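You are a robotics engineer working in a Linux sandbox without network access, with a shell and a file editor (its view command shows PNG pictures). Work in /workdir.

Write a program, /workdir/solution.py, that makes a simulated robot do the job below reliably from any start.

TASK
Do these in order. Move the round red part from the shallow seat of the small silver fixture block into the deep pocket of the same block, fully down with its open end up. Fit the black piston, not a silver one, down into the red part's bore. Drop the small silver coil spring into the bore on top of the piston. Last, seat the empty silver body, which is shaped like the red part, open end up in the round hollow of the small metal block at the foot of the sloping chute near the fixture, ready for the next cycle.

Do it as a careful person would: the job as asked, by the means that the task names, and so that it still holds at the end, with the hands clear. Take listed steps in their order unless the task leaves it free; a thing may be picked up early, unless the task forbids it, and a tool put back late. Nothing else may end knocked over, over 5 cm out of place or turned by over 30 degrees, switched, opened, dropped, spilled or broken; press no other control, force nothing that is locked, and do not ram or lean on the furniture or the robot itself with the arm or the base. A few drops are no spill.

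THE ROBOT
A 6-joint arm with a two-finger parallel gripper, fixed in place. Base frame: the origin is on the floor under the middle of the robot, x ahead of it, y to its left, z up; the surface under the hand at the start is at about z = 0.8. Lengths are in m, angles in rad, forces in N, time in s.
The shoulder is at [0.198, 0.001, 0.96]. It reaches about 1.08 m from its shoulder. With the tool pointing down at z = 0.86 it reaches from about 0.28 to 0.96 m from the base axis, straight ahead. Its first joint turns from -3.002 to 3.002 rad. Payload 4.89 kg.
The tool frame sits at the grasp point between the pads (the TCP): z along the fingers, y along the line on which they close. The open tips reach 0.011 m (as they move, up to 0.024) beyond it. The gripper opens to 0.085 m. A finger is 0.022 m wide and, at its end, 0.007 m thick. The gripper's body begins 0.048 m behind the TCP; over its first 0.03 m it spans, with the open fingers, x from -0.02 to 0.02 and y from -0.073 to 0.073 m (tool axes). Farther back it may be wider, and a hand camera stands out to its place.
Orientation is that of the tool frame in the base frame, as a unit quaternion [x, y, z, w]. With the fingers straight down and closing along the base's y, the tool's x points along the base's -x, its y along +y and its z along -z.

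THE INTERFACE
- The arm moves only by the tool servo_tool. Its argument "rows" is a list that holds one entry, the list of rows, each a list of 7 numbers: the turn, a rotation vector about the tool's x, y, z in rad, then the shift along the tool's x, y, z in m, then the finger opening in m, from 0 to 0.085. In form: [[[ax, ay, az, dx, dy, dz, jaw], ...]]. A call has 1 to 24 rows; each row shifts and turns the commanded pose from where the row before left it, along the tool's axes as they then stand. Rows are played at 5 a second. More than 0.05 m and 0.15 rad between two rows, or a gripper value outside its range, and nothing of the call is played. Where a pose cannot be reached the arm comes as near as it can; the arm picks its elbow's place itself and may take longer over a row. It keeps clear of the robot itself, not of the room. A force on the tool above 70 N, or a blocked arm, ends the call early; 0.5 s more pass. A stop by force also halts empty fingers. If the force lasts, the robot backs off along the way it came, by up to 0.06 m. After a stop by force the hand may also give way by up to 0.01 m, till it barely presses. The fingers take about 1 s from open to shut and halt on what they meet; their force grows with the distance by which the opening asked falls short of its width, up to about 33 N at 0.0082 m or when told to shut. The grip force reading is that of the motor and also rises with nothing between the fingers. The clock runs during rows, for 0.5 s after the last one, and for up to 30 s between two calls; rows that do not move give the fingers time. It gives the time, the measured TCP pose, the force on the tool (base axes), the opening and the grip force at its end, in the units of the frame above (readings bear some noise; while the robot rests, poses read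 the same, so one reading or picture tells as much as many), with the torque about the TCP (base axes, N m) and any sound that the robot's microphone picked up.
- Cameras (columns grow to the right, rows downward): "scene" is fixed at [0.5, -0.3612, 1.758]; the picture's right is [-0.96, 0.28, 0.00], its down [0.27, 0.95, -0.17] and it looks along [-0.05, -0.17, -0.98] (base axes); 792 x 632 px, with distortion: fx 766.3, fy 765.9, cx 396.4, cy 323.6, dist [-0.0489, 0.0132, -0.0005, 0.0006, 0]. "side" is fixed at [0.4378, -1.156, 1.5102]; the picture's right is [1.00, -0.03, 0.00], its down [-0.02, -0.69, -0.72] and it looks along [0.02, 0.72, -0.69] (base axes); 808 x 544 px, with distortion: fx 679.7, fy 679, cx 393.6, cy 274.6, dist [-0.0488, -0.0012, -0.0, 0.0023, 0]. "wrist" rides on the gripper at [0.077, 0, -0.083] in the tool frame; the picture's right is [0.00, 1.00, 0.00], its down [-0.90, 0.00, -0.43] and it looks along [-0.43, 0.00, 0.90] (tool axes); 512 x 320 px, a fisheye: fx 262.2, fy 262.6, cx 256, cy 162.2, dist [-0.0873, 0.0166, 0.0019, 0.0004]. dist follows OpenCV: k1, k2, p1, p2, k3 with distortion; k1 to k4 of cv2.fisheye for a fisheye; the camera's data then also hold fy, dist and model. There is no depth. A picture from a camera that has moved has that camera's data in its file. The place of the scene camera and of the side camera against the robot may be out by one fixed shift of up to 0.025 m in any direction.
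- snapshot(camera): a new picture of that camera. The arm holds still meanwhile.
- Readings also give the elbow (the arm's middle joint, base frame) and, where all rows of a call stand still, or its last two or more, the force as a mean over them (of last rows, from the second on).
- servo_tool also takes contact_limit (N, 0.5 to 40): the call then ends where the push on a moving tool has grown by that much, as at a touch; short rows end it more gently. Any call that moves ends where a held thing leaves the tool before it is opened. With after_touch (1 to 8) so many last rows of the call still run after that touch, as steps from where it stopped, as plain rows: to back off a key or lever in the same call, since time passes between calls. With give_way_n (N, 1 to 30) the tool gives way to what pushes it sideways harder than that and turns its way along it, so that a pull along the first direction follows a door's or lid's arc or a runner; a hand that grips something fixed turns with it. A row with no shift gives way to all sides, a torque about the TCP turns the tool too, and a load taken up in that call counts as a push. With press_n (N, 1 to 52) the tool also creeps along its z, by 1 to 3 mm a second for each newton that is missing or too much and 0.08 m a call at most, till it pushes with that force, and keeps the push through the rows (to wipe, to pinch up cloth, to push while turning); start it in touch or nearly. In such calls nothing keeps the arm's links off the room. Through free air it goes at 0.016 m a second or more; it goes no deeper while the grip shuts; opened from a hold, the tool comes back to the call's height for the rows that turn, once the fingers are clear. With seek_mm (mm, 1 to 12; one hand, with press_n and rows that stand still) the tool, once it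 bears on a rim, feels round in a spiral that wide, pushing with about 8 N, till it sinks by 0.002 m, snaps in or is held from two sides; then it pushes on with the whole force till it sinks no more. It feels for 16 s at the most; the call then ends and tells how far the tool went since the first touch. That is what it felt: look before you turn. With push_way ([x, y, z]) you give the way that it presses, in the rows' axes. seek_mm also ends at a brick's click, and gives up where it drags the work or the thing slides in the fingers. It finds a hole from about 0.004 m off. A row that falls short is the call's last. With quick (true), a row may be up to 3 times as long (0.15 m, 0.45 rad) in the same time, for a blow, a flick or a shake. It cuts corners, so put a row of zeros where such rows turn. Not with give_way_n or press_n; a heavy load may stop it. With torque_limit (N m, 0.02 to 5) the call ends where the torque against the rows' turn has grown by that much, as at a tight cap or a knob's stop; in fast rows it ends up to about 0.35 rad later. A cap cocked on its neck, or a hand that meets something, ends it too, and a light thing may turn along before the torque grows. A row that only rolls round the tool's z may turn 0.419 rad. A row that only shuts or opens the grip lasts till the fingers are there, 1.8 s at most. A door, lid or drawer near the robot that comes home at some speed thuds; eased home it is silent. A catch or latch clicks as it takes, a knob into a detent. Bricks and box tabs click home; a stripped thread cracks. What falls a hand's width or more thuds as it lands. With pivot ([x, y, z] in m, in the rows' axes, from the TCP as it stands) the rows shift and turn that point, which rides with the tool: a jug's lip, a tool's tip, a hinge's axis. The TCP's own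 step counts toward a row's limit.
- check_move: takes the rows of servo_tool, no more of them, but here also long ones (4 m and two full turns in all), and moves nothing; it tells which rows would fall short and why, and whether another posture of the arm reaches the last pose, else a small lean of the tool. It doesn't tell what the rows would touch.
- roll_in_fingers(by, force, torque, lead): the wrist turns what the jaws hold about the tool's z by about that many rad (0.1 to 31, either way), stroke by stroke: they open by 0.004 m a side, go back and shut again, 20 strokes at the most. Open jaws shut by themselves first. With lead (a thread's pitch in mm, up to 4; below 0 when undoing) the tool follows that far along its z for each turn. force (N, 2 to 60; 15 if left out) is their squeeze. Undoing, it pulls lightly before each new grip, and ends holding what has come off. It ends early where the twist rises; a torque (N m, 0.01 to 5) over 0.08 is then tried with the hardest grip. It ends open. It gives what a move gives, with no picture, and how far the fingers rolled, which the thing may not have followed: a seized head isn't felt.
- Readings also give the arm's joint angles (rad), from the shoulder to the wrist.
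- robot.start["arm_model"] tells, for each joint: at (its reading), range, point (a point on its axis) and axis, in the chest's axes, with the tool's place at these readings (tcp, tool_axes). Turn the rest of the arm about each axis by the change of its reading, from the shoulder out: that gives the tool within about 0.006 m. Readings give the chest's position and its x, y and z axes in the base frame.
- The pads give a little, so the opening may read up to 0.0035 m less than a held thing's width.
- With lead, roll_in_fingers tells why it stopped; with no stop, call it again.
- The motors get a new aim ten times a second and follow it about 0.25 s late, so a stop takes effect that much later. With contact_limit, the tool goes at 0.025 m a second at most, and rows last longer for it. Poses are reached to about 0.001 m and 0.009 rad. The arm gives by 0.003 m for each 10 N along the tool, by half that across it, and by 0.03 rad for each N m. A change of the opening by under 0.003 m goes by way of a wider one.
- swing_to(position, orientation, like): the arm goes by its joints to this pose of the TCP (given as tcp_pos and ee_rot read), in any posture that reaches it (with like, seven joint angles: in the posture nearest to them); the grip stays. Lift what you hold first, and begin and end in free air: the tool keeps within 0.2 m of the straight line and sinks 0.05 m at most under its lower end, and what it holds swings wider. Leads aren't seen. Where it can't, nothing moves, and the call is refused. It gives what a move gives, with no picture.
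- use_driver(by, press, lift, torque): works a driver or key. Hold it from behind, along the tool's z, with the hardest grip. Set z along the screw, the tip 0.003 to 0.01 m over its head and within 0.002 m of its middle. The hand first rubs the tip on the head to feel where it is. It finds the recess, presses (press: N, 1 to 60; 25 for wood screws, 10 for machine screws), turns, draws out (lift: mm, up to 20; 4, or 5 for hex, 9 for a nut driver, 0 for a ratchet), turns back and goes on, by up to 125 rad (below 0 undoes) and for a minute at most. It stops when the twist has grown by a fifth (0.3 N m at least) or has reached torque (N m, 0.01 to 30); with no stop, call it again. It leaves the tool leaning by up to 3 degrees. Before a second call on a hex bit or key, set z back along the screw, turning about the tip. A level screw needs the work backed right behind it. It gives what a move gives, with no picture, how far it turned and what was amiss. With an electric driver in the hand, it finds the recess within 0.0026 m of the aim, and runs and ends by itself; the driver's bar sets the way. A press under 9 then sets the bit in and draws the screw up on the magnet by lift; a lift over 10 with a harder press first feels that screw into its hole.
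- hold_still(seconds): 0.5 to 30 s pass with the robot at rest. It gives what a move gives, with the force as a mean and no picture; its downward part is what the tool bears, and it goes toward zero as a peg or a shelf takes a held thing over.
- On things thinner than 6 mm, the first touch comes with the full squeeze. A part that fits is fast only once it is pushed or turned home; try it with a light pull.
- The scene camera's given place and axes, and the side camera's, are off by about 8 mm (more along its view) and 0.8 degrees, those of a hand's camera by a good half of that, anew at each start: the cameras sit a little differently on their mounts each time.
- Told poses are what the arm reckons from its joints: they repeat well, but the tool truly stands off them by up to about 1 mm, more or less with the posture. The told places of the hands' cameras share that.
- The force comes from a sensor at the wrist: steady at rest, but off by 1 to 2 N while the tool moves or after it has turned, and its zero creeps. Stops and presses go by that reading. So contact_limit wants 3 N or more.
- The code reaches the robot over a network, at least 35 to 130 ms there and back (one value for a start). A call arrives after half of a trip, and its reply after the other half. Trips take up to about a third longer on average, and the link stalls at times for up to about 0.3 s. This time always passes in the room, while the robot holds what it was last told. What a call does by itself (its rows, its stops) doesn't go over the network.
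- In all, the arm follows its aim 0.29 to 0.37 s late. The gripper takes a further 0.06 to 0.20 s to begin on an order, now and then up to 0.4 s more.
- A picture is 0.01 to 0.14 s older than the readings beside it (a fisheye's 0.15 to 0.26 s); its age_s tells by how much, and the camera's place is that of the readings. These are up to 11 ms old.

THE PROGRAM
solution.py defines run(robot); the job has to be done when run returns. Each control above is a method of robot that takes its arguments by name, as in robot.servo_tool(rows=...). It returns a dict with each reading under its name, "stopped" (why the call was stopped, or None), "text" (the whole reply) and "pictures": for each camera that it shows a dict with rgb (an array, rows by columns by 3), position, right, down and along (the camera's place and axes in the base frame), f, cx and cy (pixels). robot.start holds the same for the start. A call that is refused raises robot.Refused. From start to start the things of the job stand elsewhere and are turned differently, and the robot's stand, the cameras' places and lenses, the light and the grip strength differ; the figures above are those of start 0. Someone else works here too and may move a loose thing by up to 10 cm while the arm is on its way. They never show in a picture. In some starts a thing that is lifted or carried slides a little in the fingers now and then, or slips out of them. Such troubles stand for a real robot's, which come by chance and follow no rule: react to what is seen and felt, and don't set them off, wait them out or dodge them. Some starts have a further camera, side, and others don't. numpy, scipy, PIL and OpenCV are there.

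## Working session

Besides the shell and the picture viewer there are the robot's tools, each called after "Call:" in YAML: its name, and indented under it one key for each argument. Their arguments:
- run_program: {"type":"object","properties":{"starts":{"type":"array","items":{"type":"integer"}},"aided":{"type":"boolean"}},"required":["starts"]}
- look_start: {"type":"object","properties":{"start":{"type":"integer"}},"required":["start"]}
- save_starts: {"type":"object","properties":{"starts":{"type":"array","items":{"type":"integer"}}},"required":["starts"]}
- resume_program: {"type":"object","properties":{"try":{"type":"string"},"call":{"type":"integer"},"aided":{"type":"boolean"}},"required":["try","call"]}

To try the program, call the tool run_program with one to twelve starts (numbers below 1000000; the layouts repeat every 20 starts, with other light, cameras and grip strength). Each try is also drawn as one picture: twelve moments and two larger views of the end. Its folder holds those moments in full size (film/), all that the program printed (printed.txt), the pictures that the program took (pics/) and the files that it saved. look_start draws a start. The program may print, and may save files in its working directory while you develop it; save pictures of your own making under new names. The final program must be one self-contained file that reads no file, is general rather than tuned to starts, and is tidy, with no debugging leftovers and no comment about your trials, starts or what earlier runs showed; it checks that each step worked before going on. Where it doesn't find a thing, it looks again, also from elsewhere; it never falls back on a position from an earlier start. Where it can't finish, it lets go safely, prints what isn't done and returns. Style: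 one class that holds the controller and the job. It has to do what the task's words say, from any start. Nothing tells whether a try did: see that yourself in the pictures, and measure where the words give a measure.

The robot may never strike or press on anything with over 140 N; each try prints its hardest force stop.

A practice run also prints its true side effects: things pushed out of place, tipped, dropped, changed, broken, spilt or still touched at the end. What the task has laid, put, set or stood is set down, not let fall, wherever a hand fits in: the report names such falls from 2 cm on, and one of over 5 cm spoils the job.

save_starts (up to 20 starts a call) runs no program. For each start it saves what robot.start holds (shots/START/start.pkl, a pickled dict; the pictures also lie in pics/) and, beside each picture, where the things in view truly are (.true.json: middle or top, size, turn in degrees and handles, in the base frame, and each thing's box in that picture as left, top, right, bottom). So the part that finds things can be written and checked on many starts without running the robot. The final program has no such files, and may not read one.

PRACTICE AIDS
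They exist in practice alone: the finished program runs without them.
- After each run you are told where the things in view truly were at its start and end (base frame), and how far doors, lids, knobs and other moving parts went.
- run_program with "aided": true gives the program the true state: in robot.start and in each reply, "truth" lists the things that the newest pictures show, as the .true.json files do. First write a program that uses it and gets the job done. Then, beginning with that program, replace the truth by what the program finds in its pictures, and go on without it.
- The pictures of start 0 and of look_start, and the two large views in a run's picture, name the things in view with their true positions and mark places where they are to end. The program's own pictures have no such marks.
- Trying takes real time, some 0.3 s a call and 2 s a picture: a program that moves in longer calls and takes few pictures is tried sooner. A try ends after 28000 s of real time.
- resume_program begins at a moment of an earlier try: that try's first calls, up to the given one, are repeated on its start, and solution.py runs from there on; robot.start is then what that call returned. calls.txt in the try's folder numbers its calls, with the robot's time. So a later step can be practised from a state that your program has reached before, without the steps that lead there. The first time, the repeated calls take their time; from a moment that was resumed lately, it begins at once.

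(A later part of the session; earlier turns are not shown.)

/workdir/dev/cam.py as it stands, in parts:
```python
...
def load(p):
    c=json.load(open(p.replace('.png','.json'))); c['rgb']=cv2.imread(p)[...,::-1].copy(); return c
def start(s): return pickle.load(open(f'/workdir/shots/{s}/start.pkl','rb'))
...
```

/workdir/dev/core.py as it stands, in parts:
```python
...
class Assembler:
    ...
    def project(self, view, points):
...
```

```bash
cd /workdir/dev; cat > off.py <<'E'
import pickle,types,glob,sys,importlib
import numpy as np, cv2
from cam import start
import core
NAMES = dict(red='red disc part', piston='wide plastic piston', spring='coil spring', body='wide-bore cylinder body', other='narrow aluminium piston')
_s=start(0)
def agent(v=None):
    a=core.Assembler(types.SimpleNamespace(start=_s))
    if v is not None: a.mount=v['mount'].copy(); a.origin=v['origin']; a.yaw=v['yaw']
    return a
def logs(pat):
    for d in sorted(glob.glob('/workdir/runs/'+pat),key=lambda d:(d.split('/')[-1][:3],int(d.split('start')[-1].split('_')[0]))):
        try: yield d.split('/')[-1],pickle.load(open(d+'/log.pkl','rb'))
        except FileNotFoundError: pass
def sheet(ims,nc,name='/workdir/dev/a.png'):
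    ims=list(ims)
    while len(ims)%nc: ims.append(ims[0]*0)
    cv2.imwrite(name,np.vstack([np.hstack(ims[i:i+nc]) for i in range(0,len(ims),nc)]))
def crop(v,px,half,sc):
    M=np.array([[sc,0,(half-px[0])*sc],[0,sc,(half-px[1])*sc]],float)
    return cv2.warpAffine(v['rgb'][...,::-1].copy(),M,(int(2*half*sc),int(2*half*sc)),flags=cv2.INTER_CUBIC)
E
cat > m.py <<'E'
from off import *
cols=[]
for n,L in logs('00[45]*'):
    if len(L)<20: continue
    col=[]
    for part in ('spring','other','body'):
        best=None
        for v in L:
            if v['tag']=='survey':
                a=agent(v); p=a.project(v,np.array(v['truth'][NAMES[part]]['centre']))
                if best is None or abs(p[0]-256)<abs(best[1][0]-256): best=(v,p)
        col.append(crop(*best,24,3))
    for tag,half in (('spring approach',24),('spring close',36),('body approach',48),('body close',60),('spring placed',36),('piston placed',36),('body placed',48)):
        v=[v for v in L if v['tag']==tag]
        if not v: col.append(col[0]*0); continue
        v=v[-1]; a=agent(v); col.append(crop(v,a.project(v,np.array(v['truth'][NAMES[tag.split()[0]]]['centre'])),half,72/half))
    cols.append(np.vstack(col))
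cv2.imwrite('a.png',np.hstack(cols))
E
python3 m.py
```

```text
(no output)
```

View /workdir/dev/a.png

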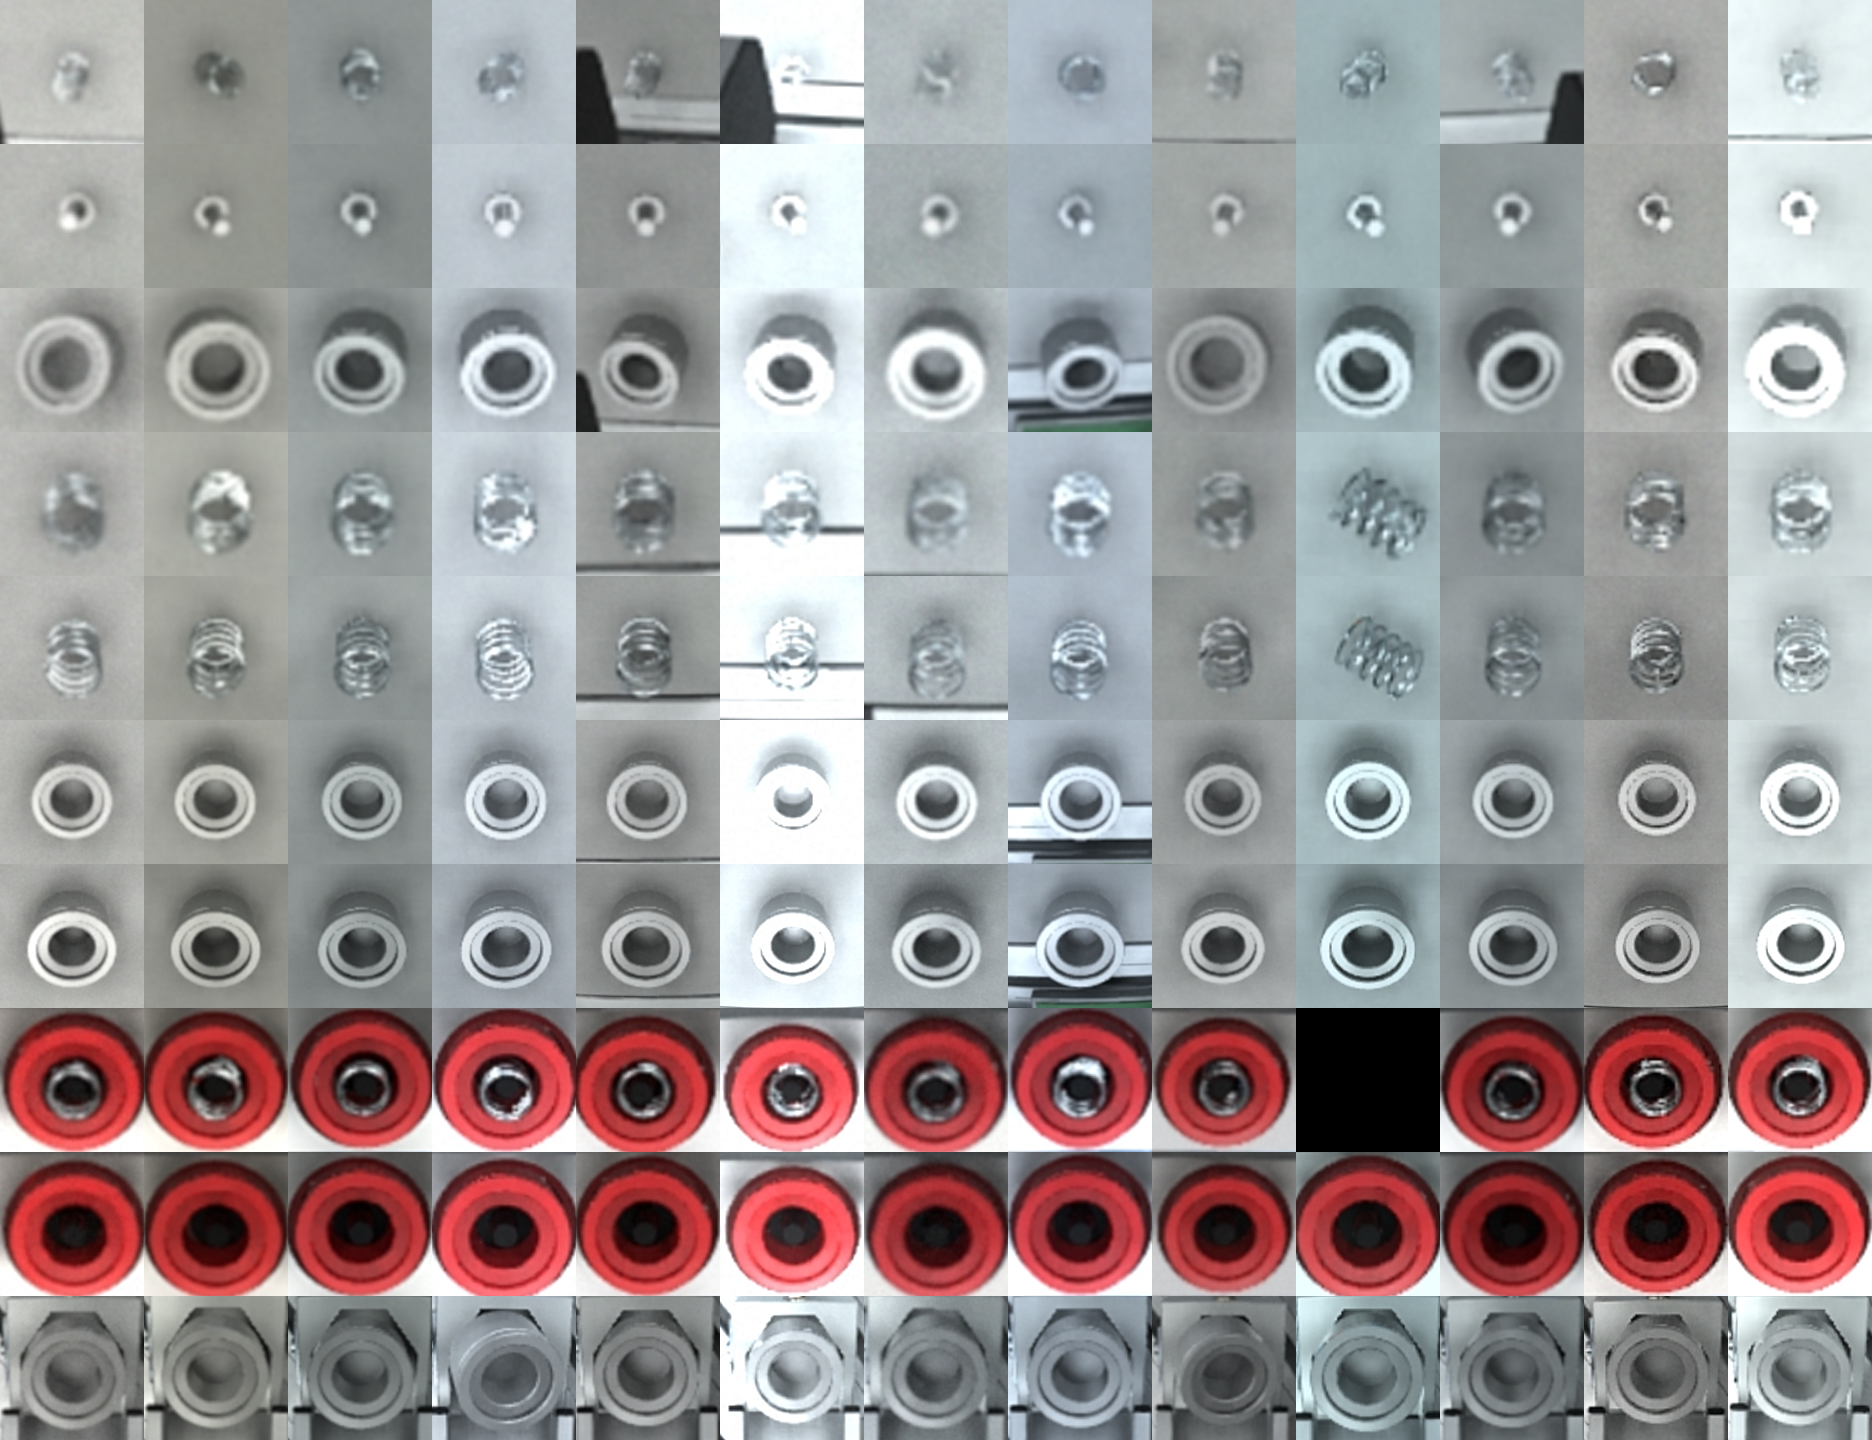

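```bash
cd /workdir; ls; ls dev runs; cat dev/core.py
```

```text
dev
pics
runs
shots
solution.py
start0
dev:
a.png
base.py
cal0.npy
calls.py
cam.py
collect.py
core.py
crops.py
ev.py
fit0.py
fit1.py
m.py
mont.py
off.py
ov.py
ov_scene_0.png
ov_scene_12.png
ov_scene_18.png
ov_scene_6.png
ov_side_0.png
ov_side_12.png
ov_side_18.png
ov_side_6.png
ov_wrist_0.png
ov_wrist_12.png
ov_wrist_18.png
ov_wrist_6.png

runs:
002_start0
003_start0
004_start1
004_start2
005_start10
005_start11
005_start12
005_start13
005_start14
005_start3
005_start4
005_start5
005_start6
005_start7
005_start8
005_start9
006_start9
import cv2
import numpy as np
from scipy import ndimage
from scipy.optimize import least_squares
from scipy.spatial.transform import Rotation

UP = np.array([0.0, 0.0, 1.0])

BODY_RADIUS, BODY_HEIGHT = 0.0199, 0.025
COUNTERBORE_RADIUS, COUNTERBORE_DEPTH, BORE_RADIUS = 0.01575, 0.004, 0.01055

BLOCK_OUTLINE = [(-0.042, -0.0256), (0.0782, -0.0256), (0.0782, 0.0256), (-0.042, 0.0256), (-0.042, -0.0256)]
BLOCK_TOP, SEAT_FLOOR, POCKET_FLOOR = 0.0303, 0.027, 0.014
POCKET_U, POCKET_MOUTH_RADIUS, SCREW_HOLE_RADIUS = 0.0475, 0.02355, 0.006
NEST_PLACE, NEST_TURN = (0.171, -0.017), np.radians(-36)
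NEST_TOP, NEST_FLOOR = 0.038, 0.030
NEST_OUTLINE = [(0.016, 0.0268), (-0.028, 0.0268), (-0.028, -0.0268), (0.016, -0.0268)]
NEST_HOLLOW = [(0.016, 0.022), (-0.004, 0.022), (-0.022, 0.009), (-0.022, -0.009), (-0.004, -0.022), (0.016, -0.022)]
NEST_SILL = [(0.0235, -0.017), (0.0235, 0.017)]


class Assembler:
    def __init__(self, robot):
        self.robot = robot
        self.state = robot.start
        self.aim_pos, self.aim_rot = self.pose()
        self.jaw = min(0.085, self.state["opening"])
        self.mount = np.zeros(6)
        self.origin, self.yaw = None, None

    # ---- geometry

    @staticmethod
    def about_z(angle):
        c, s = np.cos(angle), np.sin(angle)
        return np.array([[c, -s, 0.0], [s, c, 0.0], [0.0, 0.0, 1.0]])

    def at(self, u, v, height):
        return self.origin + self.about_z(self.yaw) @ [u, v, height]

    def local(self, point):
        return (point - self.origin) @ self.about_z(self.yaw)

    def over(self, point, height):
        return np.array([point[0], point[1], self.origin[2] + height])

    def hand(self, turn=0.0):
        return self.about_z(self.yaw + np.pi / 2 + turn) @ np.diag([1.0, -1.0, -1.0])

    @staticmethod
    def tip_reach(opening):
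        link = 0.0572
        return np.sqrt(link ** 2 - (opening / 2 - 0.0054) ** 2) - 0.033

    @staticmethod
    def circle(centre, radius, count=60):
        a = np.linspace(0, 2 * np.pi, count, endpoint=False)
        radial = np.c_[np.cos(a), np.sin(a), np.zeros(count)]
        return np.stack([centre + radius * radial, np.cross(UP, radial)], axis=1)

    @staticmethod
    def polyline(corners, height):
        pieces = []
        for a, b in zip(corners, corners[1:]):
            a, b = np.array([*a, height]), np.array([*b, height])
            length = np.linalg.norm(b - a)
            pieces += [[a + (b - a) * t, (b - a) / length] for t in np.linspace(0.08, 0.92, int(length / 0.0025))]
        return np.array(pieces)

    @staticmethod
    def placed(curve, position, rotation):
        curve = curve @ rotation.T
        curve[:, 0] += position
        return curve

    def body_rims(self):
        return np.vstack([self.circle(UP * BODY_HEIGHT, BODY_RADIUS),
                          self.circle(UP * BODY_HEIGHT, COUNTERBORE_RADIUS, 30),
                          self.circle(UP * (BODY_HEIGHT - COUNTERBORE_DEPTH), BORE_RADIUS)])

    def fixture_edges(self):
        return np.vstack([self.polyline(BLOCK_OUTLINE, BLOCK_TOP),
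                          self.circle([POCKET_U, 0, BLOCK_TOP], POCKET_MOUTH_RADIUS, 80),
                          self.circle([POCKET_U, 0, POCKET_FLOOR], SCREW_HOLE_RADIUS, 20)])

    def nest_edges(self):
        return np.vstack([self.polyline(NEST_OUTLINE, NEST_TOP), self.polyline(NEST_HOLLOW, NEST_TOP)])

    # ---- arm

    def pose(self):
        return np.array(self.state["tcp_pos"]), Rotation.from_quat(self.state["ee_rot"]).as_matrix()

    def move(self, target, rotation=None, speed=0.2, limit=None):
        start, facing = self.aim_pos, self.aim_rot
        rotation = facing if rotation is None else rotation
        way = target - start
        turn = Rotation.from_matrix(facing.T @ rotation).as_rotvec()
        count = int(np.ceil(max(np.linalg.norm(way) * 5 / speed, np.linalg.norm(turn) / 0.13, 1)))
        rows = []
        for _ in range(count):
            rows.append(np.r_[turn / count, facing.T @ way / count, self.jaw].tolist())
            facing = facing @ Rotation.from_rotvec(turn / count).as_matrix()
        rows.append([0.0] * 6 + [self.jaw])
        options = {"contact_limit": limit} if limit else {}
        for first in range(0, len(rows), 24):
            self.state = self.robot.servo_tool(rows=[rows[first:first + 24]], **options)
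            if self.state["stopped"]:
                position, measured = self.pose()
                if "row's line" in self.state["stopped"] and np.linalg.norm(turn) < 1e-6:
                    self.aim_pos = start + way * ((position - start) @ way) / max(way @ way, 1e-12)
                else:
                    self.aim_pos, self.aim_rot = position, measured
                return False
        self.aim_pos, self.aim_rot = np.array(target, float), rotation
        if not limit:
            self.aim_pos += 0.3 * (self.pose()[0] - target)
        return True

    def set_jaw(self, opening):
        self.jaw = float(opening)
        self.state = self.robot.servo_tool(rows=[[[0.0] * 6 + [self.jaw]] * 2])
        return self.state["opening"]

    # ---- cameras

    def view_of(self, picture, name):
        view = dict(picture, on_hand=name == "wrist", pose=self.pose(), opening=self.state["opening"])
        view["axes"] = Rotation.from_matrix(np.array([picture[k] for k in ("right", "down", "along")]).T).as_matrix()
        return view

    def look(self, name="wrist"):
        return self.view_of(self.robot.snapshot(camera=name)["pictures"][name], name)

    def camera(self, view):
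        position, axes = np.array(view["position"]), view["axes"]
        if view["on_hand"]:
            return position + axes @ self.mount[:3], axes @ cv2.Rodrigues(self.mount[3:])[0]
        return position, axes

    def project(self, view, points):
        position, axes = self.camera(view)
        x, y, z = np.moveaxis((points - position) @ axes, -1, 0)
        k = view.get("dist", np.zeros(5))
        if view.get("model") == "fisheye":
            r = np.hypot(x, y) + 1e-12
            angle = np.arctan2(r, z)
            s = angle ** 2
            scale = angle * (1 + s * (k[0] + s * (k[1] + s * (k[2] + s * k[3])))) / r
            x, y = x * scale, y * scale
        else:
            x, y = x / np.maximum(z, 1e-3), y / np.maximum(z, 1e-3)
            s = np.minimum(x * x + y * y, 1.5)
            scale = 1 + s * (k[0] + s * (k[1] + s * k[4]))
            x, y = (x * scale + 2 * k[2] * x * y + k[3] * (s + 2 * x * x),
                    y * scale + 2 * k[3] * x * y + k[2] * (s + 2 * y * y))
        return np.stack([view["f"] * x + view["cx"], view.get("fy", view["f"]) * y + view["cy"]], axis=-1)

    def cast(self, view, pixel, z):
        lens = np.array([[view["f"], 0, view["cx"]], [0, view.get("fy", view["f"]), view["cy"]], [0, 0, 1]])
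        undistort = cv2.fisheye.undistortPoints if view.get("model") == "fisheye" else cv2.undistortPoints
        flat = undistort(np.array([[pixel]], float), lens, np.array(view.get("dist", np.zeros(5)), float))
        position, axes = self.camera(view)
        ray = axes @ [*flat.ravel(), 1.0]
        return position + ray * (z - position[2]) / min(ray[2], -1e-3)

    @staticmethod
    def sample(image, pixels, interpolation=cv2.INTER_LINEAR):
        return cv2.remap(image, pixels.astype(np.float32), None, interpolation, borderMode=cv2.BORDER_REPLICATE)

    @staticmethod
    def inside(view, pixels, margin=4):
        height, width = view["rgb"].shape[:2]
        return ((pixels >= margin) & (pixels < [width - margin, height - margin])).all(axis=-1)

    def trace(self, view, curve):
        pixels = self.project(view, curve[:, 0])
        along = self.project(view, curve[:, 0] + 1e-4 * curve[:, 1]) - pixels
        along /= np.linalg.norm(along, axis=1, keepdims=True) + 1e-12
        return pixels, np.c_[along[:, 1], -along[:, 0]]

    @staticmethod
    def edge_field(view):
        if "edge_field" not in view:
            image = cv2.GaussianBlur(view["rgb"].astype(np.float32), (0, 0), 0.8)
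            gx, gy = (cv2.Sobel(image, cv2.CV_32F, *order, scale=1 / 8) for order in ((1, 0), (0, 1)))
            field = np.dstack([(gx * gx - gy * gy).mean(axis=2), (2 * gx * gy).mean(axis=2)])
            view["edge_field"] = field / (np.linalg.norm(field, axis=2, keepdims=True) + 16)
        return view["edge_field"]

    def search(self, view, curve, span, step=0.001):
        """Level shift of a curve that lays it best on the picture's edges, and its score up to 1."""
        ticks = np.arange(-round(span / step), round(span / step) + 1) * step
        shifts = np.array([[x, y, 0.0] for x in ticks for y in ticks])
        nx, ny = self.trace(view, curve)[1].T
        pixels = self.project(view, curve[None, :, 0] + shifts[:, None])
        agreement = (self.sample(self.edge_field(view), pixels) * np.c_[nx * nx - ny * ny, 2 * nx * ny]).sum(axis=2)
        scores = (agreement * self.inside(view, pixels)).mean(axis=1)
        return shifts[scores.argmax()], float(scores.max())

    def match(self, view, curve, reach):
        pixels, normals = self.trace(view, curve)
        steps = np.arange(-reach - 2, reach + 2.01, 0.25)
        image = view["rgb"].astype(np.float32)
        across = pixels[:, None] + normals[:, None] * steps[:, None]
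        along = normals[:, None, ::-1] * [1, -1]
        profile = np.mean([self.sample(image, across + k * along, cv2.INTER_CUBIC) for k in (-1, 0, 1)], axis=0)
        slope = 4 * np.linalg.norm(ndimage.gaussian_filter1d(profile, 2.4, axis=1, order=1), axis=2)
        peaks = (slope >= np.roll(slope, 1, 1)) & (slope > np.roll(slope, -1, 1)) & (abs(steps) <= reach)
        merit = np.minimum(slope / 25, 1) * peaks * np.exp(-0.5 * (steps / reach) ** 2)
        index, best = np.arange(len(pixels)), np.clip(merit.argmax(axis=1), 1, len(steps) - 2)
        before, peak, after = (slope[index, best + k] for k in (-1, 0, 1))
        offset = steps[best] + np.clip(0.125 * (before - after) / np.minimum(before - 2 * peak + after, -1e-6), -0.25, 0.25)
        return pixels + normals * offset[:, None], normals, merit[index, best] * self.inside(view, pixels)

    def fit(self, views, model, guess, spread, reaches=(3, 2, 1.5), shifts=None, calibrate=False):
        """Parameters of a model of edges that suit the views best; with calibrate, the hand camera's mount too."""
        size = len(guess)
        centre, spread, scaled = np.array(guess, float), np.array(spread, float), np.zeros(size)
        if calibrate:
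            centre, spread = np.r_[centre, np.zeros(6)], np.r_[spread, [0.006] * 3, [0.012] * 3]
            scaled = np.r_[scaled, self.mount / spread[size:]]

        def residuals(scaled, matches, softness):
            values = centre + scaled * spread
            if calibrate:
                self.mount = values[size:]
            points = model(values[:size])[:, 0]
            parts = [scaled]
            for view, (found, normals, weights) in zip(views, matches):
                error = ((self.project(view, points) - found) * normals).sum(axis=1) / softness
                parts.append(weights * softness * np.sign(error) * np.sqrt(np.log1p(error ** 2)))
            return np.concatenate(parts)

        for reach in reaches:
            curve = model((centre + scaled * spread)[:size])
            matches = [self.match(view, self.placed(curve, shift, np.eye(3)), reach)
                       for view, shift in zip(views, shifts or [0.0] * len(views))]
            scaled = least_squares(residuals, scaled, args=(matches, reach / 4), max_nfev=30).x
            shifts = None
        values = centre + scaled * spread
        if calibrate:
            self.mount = values[size:]
        return values[:size]

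    # ---- station

    @staticmethod
    def red_mask(view):
        r, g, b = np.moveaxis(cv2.GaussianBlur(view["rgb"], (0, 0), 0.8).astype(float), -1, 0)
        return (r > 1.7 * np.maximum(g, b) + 10) & (g < b + 0.22 * r)

    def red_spots(self, view, z):
        """Red patches as large as the red part would be at that height, the likeliest first."""
        _, _, stats, centres = cv2.connectedComponentsWithStats(self.red_mask(view).astype(np.uint8))
        spots = []
        for area, centre in zip(stats[1:, cv2.CC_STAT_AREA], centres[1:]):
            point = self.cast(view, centre, z)
            if area < 25 or not 0.3 < np.hypot(*point[:2]) < 1.05:
                continue
            rims = np.vstack([self.circle(point + side * UP * BODY_HEIGHT / 2, BODY_RADIUS) for side in (-1, 1)])
            expected = cv2.contourArea(cv2.convexHull(self.project(view, rims[:, 0]).astype(np.float32)))
            if 0.25 < area / expected < 1.6:
                spots.append((abs(np.log(area / expected)), point))
        return sorted(spots, key=lambda spot: spot[0])

    def station_model(self, values):
        origin, turn = values[:3], self.about_z(values[3])
        red = self.placed(self.body_rims(), [values[4], values[5], SEAT_FLOOR], np.eye(3))
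        return self.placed(np.vstack([self.fixture_edges(), red]), origin, turn)

    def sight_station(self, view, table, yaws):
        best = (0.0, None, None)
        for _, spot in self.red_spots(view, table + SEAT_FLOOR + BODY_HEIGHT / 2)[:3]:
            origin = np.array([*spot[:2], table])
            for yaw in yaws:
                shift, score = self.search(view, self.placed(self.fixture_edges(), origin, self.about_z(yaw)), 0.005)
                if score > best[0]:
                    best = (score, origin + shift, yaw)
        return best

    def find_station(self):
        table = 0.8
        spots = []
        for name, picture in self.robot.start["pictures"].items():
            spots += self.red_spots(self.view_of(picture, name), table + SEAT_FLOOR + BODY_HEIGHT / 2)
        spots.sort(key=lambda spot: spot[0])
        spot = spots[0][1]
        bearing = np.arctan2(spot[1], spot[0])
        self.yaw = bearing + np.pi / 2
        self.move(np.array([*self.aim_pos[:2], table + 0.37]))
        self.move(self.about_z(bearing) @ [min(np.hypot(*spot[:2]) - 0.25, 0.65), 0, table + 0.37], self.hand())
        score, self.origin, self.yaw = self.sight_station(self.look(), table, self.yaw + np.radians(np.arange(-180, 180, 3)))
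        print("overview", score, self.origin, self.yaw)
        self.move(self.at(0.03, 0.25, 0.2), self.hand())
        self.move(self.at(0.03, 0.02, 0.17))
        views = [self.look()]
        score, self.origin, self.yaw = self.sight_station(views[0], table, self.yaw + np.radians(np.arange(-8, 8.1, 1)))
        print("mid", score, self.origin, self.yaw)
        values = np.r_[self.origin, self.yaw, 0, 0]
        spread = [0.02, 0.02, 0.003, 0.05, 0.002, 0.002]
        values = self.fit(views, self.station_model, values, spread, calibrate=True)
        for u, v, height, turn in ((0.03, 0.0, 0.10, -125), (0.03, 0.0, 0.10, -70), (0.09, 0.0, 0.11, -20), (0.03, 0.01, 0.10, 50), (0.0, 0.0, 0.10, 0)):
            self.move(self.at(u, v, height), self.hand(np.radians(turn)))
            views.append(self.look())
            shift, score = self.search(views[-1], self.station_model(values), 0.022)
            values[2] = table
            values = self.fit(views, self.station_model, values, spread, reaches=(4, 3, 2, 1.5), shifts=[0.0] * (len(views) - 1) + [shift], calibrate=True)
            self.origin, self.yaw = values[:3].copy(), values[3]
            print("cal", shift, round(score, 2), values.round(4), (self.mount * 1e3).round(1))
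        red = self.at(values[4], values[5], SEAT_FLOOR)
        self.jaw = 0.029
        reach = self.tip_reach(self.jaw)
        self.move(red + UP * (BODY_HEIGHT + reach + 0.012))
        self.move(red + UP * (BODY_HEIGHT + reach - 0.010), speed=0.008, limit=4)
        values[2] = self.pose()[0][2] - reach - BODY_HEIGHT - SEAT_FLOOR
        self.move(self.over(red, 0.1))
        spread[2] = 1e-5
        self.mount[:3] += views[-1]["axes"].T @ UP * (values[2] - self.origin[2])
        values = self.fit(views, self.station_model, values, spread, reaches=(2, 1.5), calibrate=True)
        self.origin, self.yaw = values[:3].copy(), values[3]
        print("touch", values.round(4), (self.mount * 1e3).round(1))
        return self.at(values[4], values[5], SEAT_FLOOR)

    def find_nest(self):
        views = []
        for turn in (-35, 54):
            self.move(self.at(*NEST_PLACE, 0.11), self.hand(np.radians(turn)))
            views.append(self.look())

        def model(values):
            return self.placed(self.nest_edges(), self.over(values, 0), self.about_z(values[2]))

        guess = np.r_[self.at(*NEST_PLACE, 0)[:2], self.yaw + NEST_TURN]
        print("nest search", [self.search(view, model(guess), 0.01) for view in views])
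        values = self.fit(views, model, guess, [0.005, 0.005, 0.05])
        print("nest", self.local(self.over(values, 0)).round(4), np.degrees(values[2] - self.yaw))
        return self.over(values, NEST_FLOOR), values[2]
```

```bash
cd /workdir; cat dev/collect.py; echo ------; cat dev/off.py; echo -----; cat dev/cam.py; echo ----; cat dev/ev.py; echo ----; cat dev/calls.py; nproc; free -g; df -h /workdir | tail -1
```

```text
import pickle


class Spy:
    def __init__(s, robot):
        s.r = robot; s.start = robot.start; s.Refused = robot.Refused; s.T = {}; s.calls = []; s.note(robot.start, 'start')
    def note(s, o, name):
        for t in o.get('truth') or []: s.T[t['name']] = t
        s.calls.append(dict(name=name, **{k: v for k, v in o.items() if k not in ('pictures', 'truth')}, truth={k: v for k, v in s.T.items() if k in NAMES.values()}))
        if o.get('stopped') and 'as much as' not in o['stopped']: print('  !! call', len(s.calls) - 1, o['stopped'], o['tcp_pos'], [l for l in o['text'].split('\n') if 'sound' in l or 'hear' in l])
        return o
    def __getattr__(s, n):
        return lambda **k: s.note(getattr(s.r, n)(**k), n)

NAMES = dict(red='red disc part', piston='wide plastic piston', spring='coil spring', body='wide-bore cylinder body', other='narrow aluminium piston')

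class Dev(Assembler):
    log = []; tag = ''
    def look(s, name='wrist', tag=None):
        v = super().look(name); c = dict(v); c['tag'] = tag or s.tag; c['truth'] = dict(s.robot.T); c['mount'] = s.mount.copy(); c['origin'] = s.origin; c['yaw'] = s.yaw; c['call'] = len(s.robot.calls) - 1
        s.log.append(c); return v
    def where(s, n):
        t = s.robot.T[NAMES[n]]; return np.array(t['centre']), t['tilt']
    def held(s, n, tag):
        s.look(tag=n + ' ' + tag); c, t = s.where(n); p, R = s.pose()
        print('   ', n, tag, ((c - p) @ R * 1e3).round(1), 'tilt', t, 'local', s.local(c).round(3), s.state['opening'], s.state['finger_force'])
        return s.state['opening'] > s.jaw + .003
    def job(s):
        s.tag = 'station'
        red = s.find_station()
        print('red', red.round(4), s.where('red'))
        s.set_jaw(.052)
        s.move(red + UP * (.025 - .007 + s.tip_reach(.04)), limit=6); s.set_jaw(.028); s.held('red', 'gripped')
        s.move(s.at(0, 0, .085), speed=.05); s.move(s.at(POCKET_U, 0, .080), speed=.05)
        if not s.held('red', 'over'): return
        s.move(s.at(POCKET_U, 0, .05), speed=.012, limit=6); s.held('red', 'in'); s.set_jaw(.052)
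        s.move(s.at(POCKET_U, 0, .10)); v = s.look(tag='red placed')
        m = lambda x: s.placed(s.body_rims(), x, np.eye(3))
        red = s.fit([v], m, s.at(POCKET_U, 0, POCKET_FLOOR), [.003, .003, .003]); print('red free', s.local(red).round(4))
        red = s.fit([v], m, s.at(POCKET_U, 0, POCKET_FLOOR), [.003, .003, 1e-5]); print('red placed', s.local(red).round(4), red.round(4), s.where('red'))
        s.tag = 'nest'; s.jaw = .085
        s.move(s.at(POCKET_U, 0, .11))
        nest, ny = s.find_nest()
        for u in (.28, 0, -.28):
            s.move(s.at(u, .36, .23), s.hand()); s.look(tag='survey')
        for n, h, depth, wide, jo, jc in (('piston', .019, .007, .008, .032, 0.), ('spring', .02, .008, .016, .036, .008), ('body', .025, .013, .04, .058, .028)):
            for attempt in range(3):
                s.jaw = .085
                for k in range(3):
                    c, tilt = s.where(n)
                    s.move(s.over(c, .12), s.hand()); s.look(tag=n + ' approach')
                    s.move(s.over(c, .06)); s.look(tag=n + ' close')
                    if np.linalg.norm(s.where(n)[0] - c) < .002: break
                    print('MOVED', n, s.local(c).round(3), s.local(s.where(n)[0]).round(3), s.where(n)[1])
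                if tilt > 10: break
                s.set_jaw(jo)
                g = h - depth + s.tip_reach(wide)
                s.move(s.over(c, g), limit=6); s.set_jaw(jc)
                if not s.held(n, 'gripped'):
                    s.set_jaw(jo); s.move(s.over(c, .1)); continue
                ok = s.move(s.over(c, g + .035), speed=.08); s.held(n, 'lifted')
                goal = nest + s.about_z(ny) @ [.0012, 0, 0] if n == 'body' else red
                u = s.local(goal)[0]; R = s.hand(np.radians(54)) if n == 'body' else s.hand()
                ok = ok and s.move(s.at(u, .24, g + .035), R, speed=.12) and s.move(s.at(u, .2, g + .058), speed=.12) and s.move(s.over(goal, g + .058), speed=.12) and s.move(s.over(goal, g + .044), speed=.05)
                if not s.held(n, 'over'):
                    s.state = s.robot.hold_still(seconds=2); s.jaw = .085; s.move(s.over(s.aim_pos, .15)); s.look(tag=n + ' lost'); s.look('scene', tag=n + ' lost')
                    print('LOST', n, s.local(s.where(n)[0]).round(3), s.where(n)[1], 'from', s.local(c).round(3), 'hand', s.local(s.aim_pos).round(3))
                    s.move(s.at(u, .25, .15))
                    if s.local(s.where(n)[0])[1] < .17: break
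                    continue
                low = s.over(goal, g + .026) if n == 'body' else s.over(goal, .039 + .001 + .0242)
                r = s.move(low, speed=.008, limit=4); print('   down', r, s.local(s.pose()[0]).round(4)); s.held(n, 'in')
                s.set_jaw(wide + .01); s.move(s.over(goal, .11)); s.jaw = .06
                s.move(s.over(goal, .11) - s.aim_rot[:, 0] * .025); s.held(n, 'placed')
                if n != 'body': s.move(s.at(u, .25, .12))
                break


def run(robot):
    d = Dev(Spy(robot))
    try: d.job()
    finally:
        pickle.dump(d.log, open('log.pkl', 'wb')); pickle.dump(d.robot.calls, open('calls.pkl', 'wb'))
        print('\n' * 3000)
------
import pickle,types,glob,sys,importlib
import numpy as np, cv2
from cam import start
import core
NAMES = dict(red='red disc part', piston='wide plastic piston', spring='coil spring', body='wide-bore cylinder body', other='narrow aluminium piston')
_s=start(0)
def agent(v=None):
    a=core.Assembler(types.SimpleNamespace(start=_s))
    if v is not None: a.mount=v['mount'].copy(); a.origin=v['origin']; a.yaw=v['yaw']
    return a
def logs(pat):
    for d in sorted(glob.glob('/workdir/runs/'+pat),key=lambda d:(d.split('/')[-1][:3],int(d.split('start')[-1].split('_')[0]))):
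        try: yield d.split('/')[-1],pickle.load(open(d+'/log.pkl','rb'))
        except FileNotFoundError: pass
def sheet(ims,nc,name='/workdir/dev/a.png'):
    ims=list(ims)
    while len(ims)%nc: ims.append(ims[0]*0)
    cv2.imwrite(name,np.vstack([np.hstack(ims[i:i+nc]) for i in range(0,len(ims),nc)]))
def crop(v,px,half,sc):
    M=np.array([[sc,0,(half-px[0])*sc],[0,sc,(half-px[1])*sc]],float)
    return cv2.warpAffine(v['rgb'][...,::-1].copy(),M,(int(2*half*sc),int(2*half*sc)),flags=cv2.INTER_CUBIC)
-----
import numpy as np, cv2, json, pickle
def K(c): return np.array([[c['f'],0,c['cx']],[0,c.get('fy',c['f']),c['cy']],[0,0,1.]])
def Rm(c):
    R=np.array([c['right'],c['down'],c['along']],float).T
    u,_,v=np.linalg.svd(R); return u@v
def rays(c,px):
    px=np.asarray(px,float).reshape(-1,1,2)
    if c.get('model')=='fisheye': n=cv2.fisheye.undistortPoints(px,K(c),np.array(c['dist'],float))
    else: n=cv2.undistortPoints(px,K(c),np.array(c['dist'],float))
    n=np.c_[n.reshape(-1,2),np.ones(len(px))]
    d=n@Rm(c).T
    return d/np.linalg.norm(d,axis=1,keepdims=True)
def proj(c,P):
    P=np.asarray(P,float); sh=P.shape[:-1]
    q=(P.reshape(-1,3)-np.array(c['position']))@Rm(c)
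    k=c['dist']
    if c.get('model')=='fisheye':
        r=np.hypot(q[:,0],q[:,1])+1e-12; th=np.arctan2(r,q[:,2]); t2=th*th
        s=th*(1+t2*(k[0]+t2*(k[1]+t2*(k[2]+t2*k[3]))))/r
        x,y=q[:,0]*s,q[:,1]*s
    else:
        a,b=q[:,0]/q[:,2],q[:,1]/q[:,2]; r2=a*a+b*b; g=1+r2*(k[0]+r2*(k[1]+r2*k[4]))
        x=a*g+2*k[2]*a*b+k[3]*(r2+2*a*a); y=b*g+k[2]*(r2+2*b*b)+2*k[3]*a*b
    return np.stack([c['f']*x+c['cx'],c['fy']*y+c['cy']],-1).reshape(*sh,2)
def tri(obs):
    A=np.zeros((3,3));b=np.zeros(3)
    for c,px in obs:
        d=rays(c,px)[0]; M=np.eye(3)-np.outer(d,d); A+=M; b+=M@np.array(c['position'])
    return np.linalg.solve(A,b)
def onz(c,px,z):
    d=rays(c,px); p=np.array(c['position']); return p+d*((z-p[2])/d[:,2])[:,None]
def load(p):
    c=json.load(open(p.replace('.png','.json'))); c['rgb']=cv2.imread(p)[...,::-1].copy(); return c
def start(s): return pickle.load(open(f'/workdir/shots/{s}/start.pkl','rb'))
def truth(s):
    import glob
    T={}
    for f in glob.glob(f'/workdir/shots/{s}/pics/*.true.json'):
        for t in json.load(open(f))['things']: T[t['name']]=t
    return T
----
import sys,re,numpy as np
for d in sys.argv[1:]:
    print('==',d); g={}
    for l in open(d+'/printed.txt'):
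        l=l.strip()
        if l.startswith(('MOVED','LOST')): print('  ',l)
        elif l.startswith('!!'): print('  ',l[:60])
        elif l.startswith('nest ['): print('  ',l[:38])
        m=re.match(r'(\w+) (gripped|lifted|over|in|placed) \[(.*?)\] tilt (\d+)',l)
        if m:
            p=np.array(m[3].split(),float)
            if m[2]=='gripped': g[m[1]]=p
            if int(m[4])>1 or (m[2]!='placed' and 1.6<abs(p-g[m[1]]).max()<20): print('  ',l[:90],'was',g[m[1]])
----
import sys,pickle,numpy as np
from scipy.spatial.transform import Rotation as Rot
C=pickle.load(open(sys.argv[1]+'/calls.pkl','rb')); a,b=int(sys.argv[2]),int(sys.argv[3])
for i in range(a,min(b,len(C))):
    c=C[i]
    if 'tcp_pos' not in c: continue
    t=[v for k,v in c['truth'].items() if sys.argv[4] in k]
    print(i,c['t'],c['tcp_pos'],c['ee_rot'][2:],c['wrist_force'],c['opening'],c['finger_force'],(c['stopped'] or '')[11:35],[(x['centre'],x['tilt']) for x in t])
2
               total        used        free      shared  buff/cache   available
Mem:               3           0           3           0           0           3
Swap:              0           0           0
/dev/vda        252G  2.1G   80G   3% /
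```

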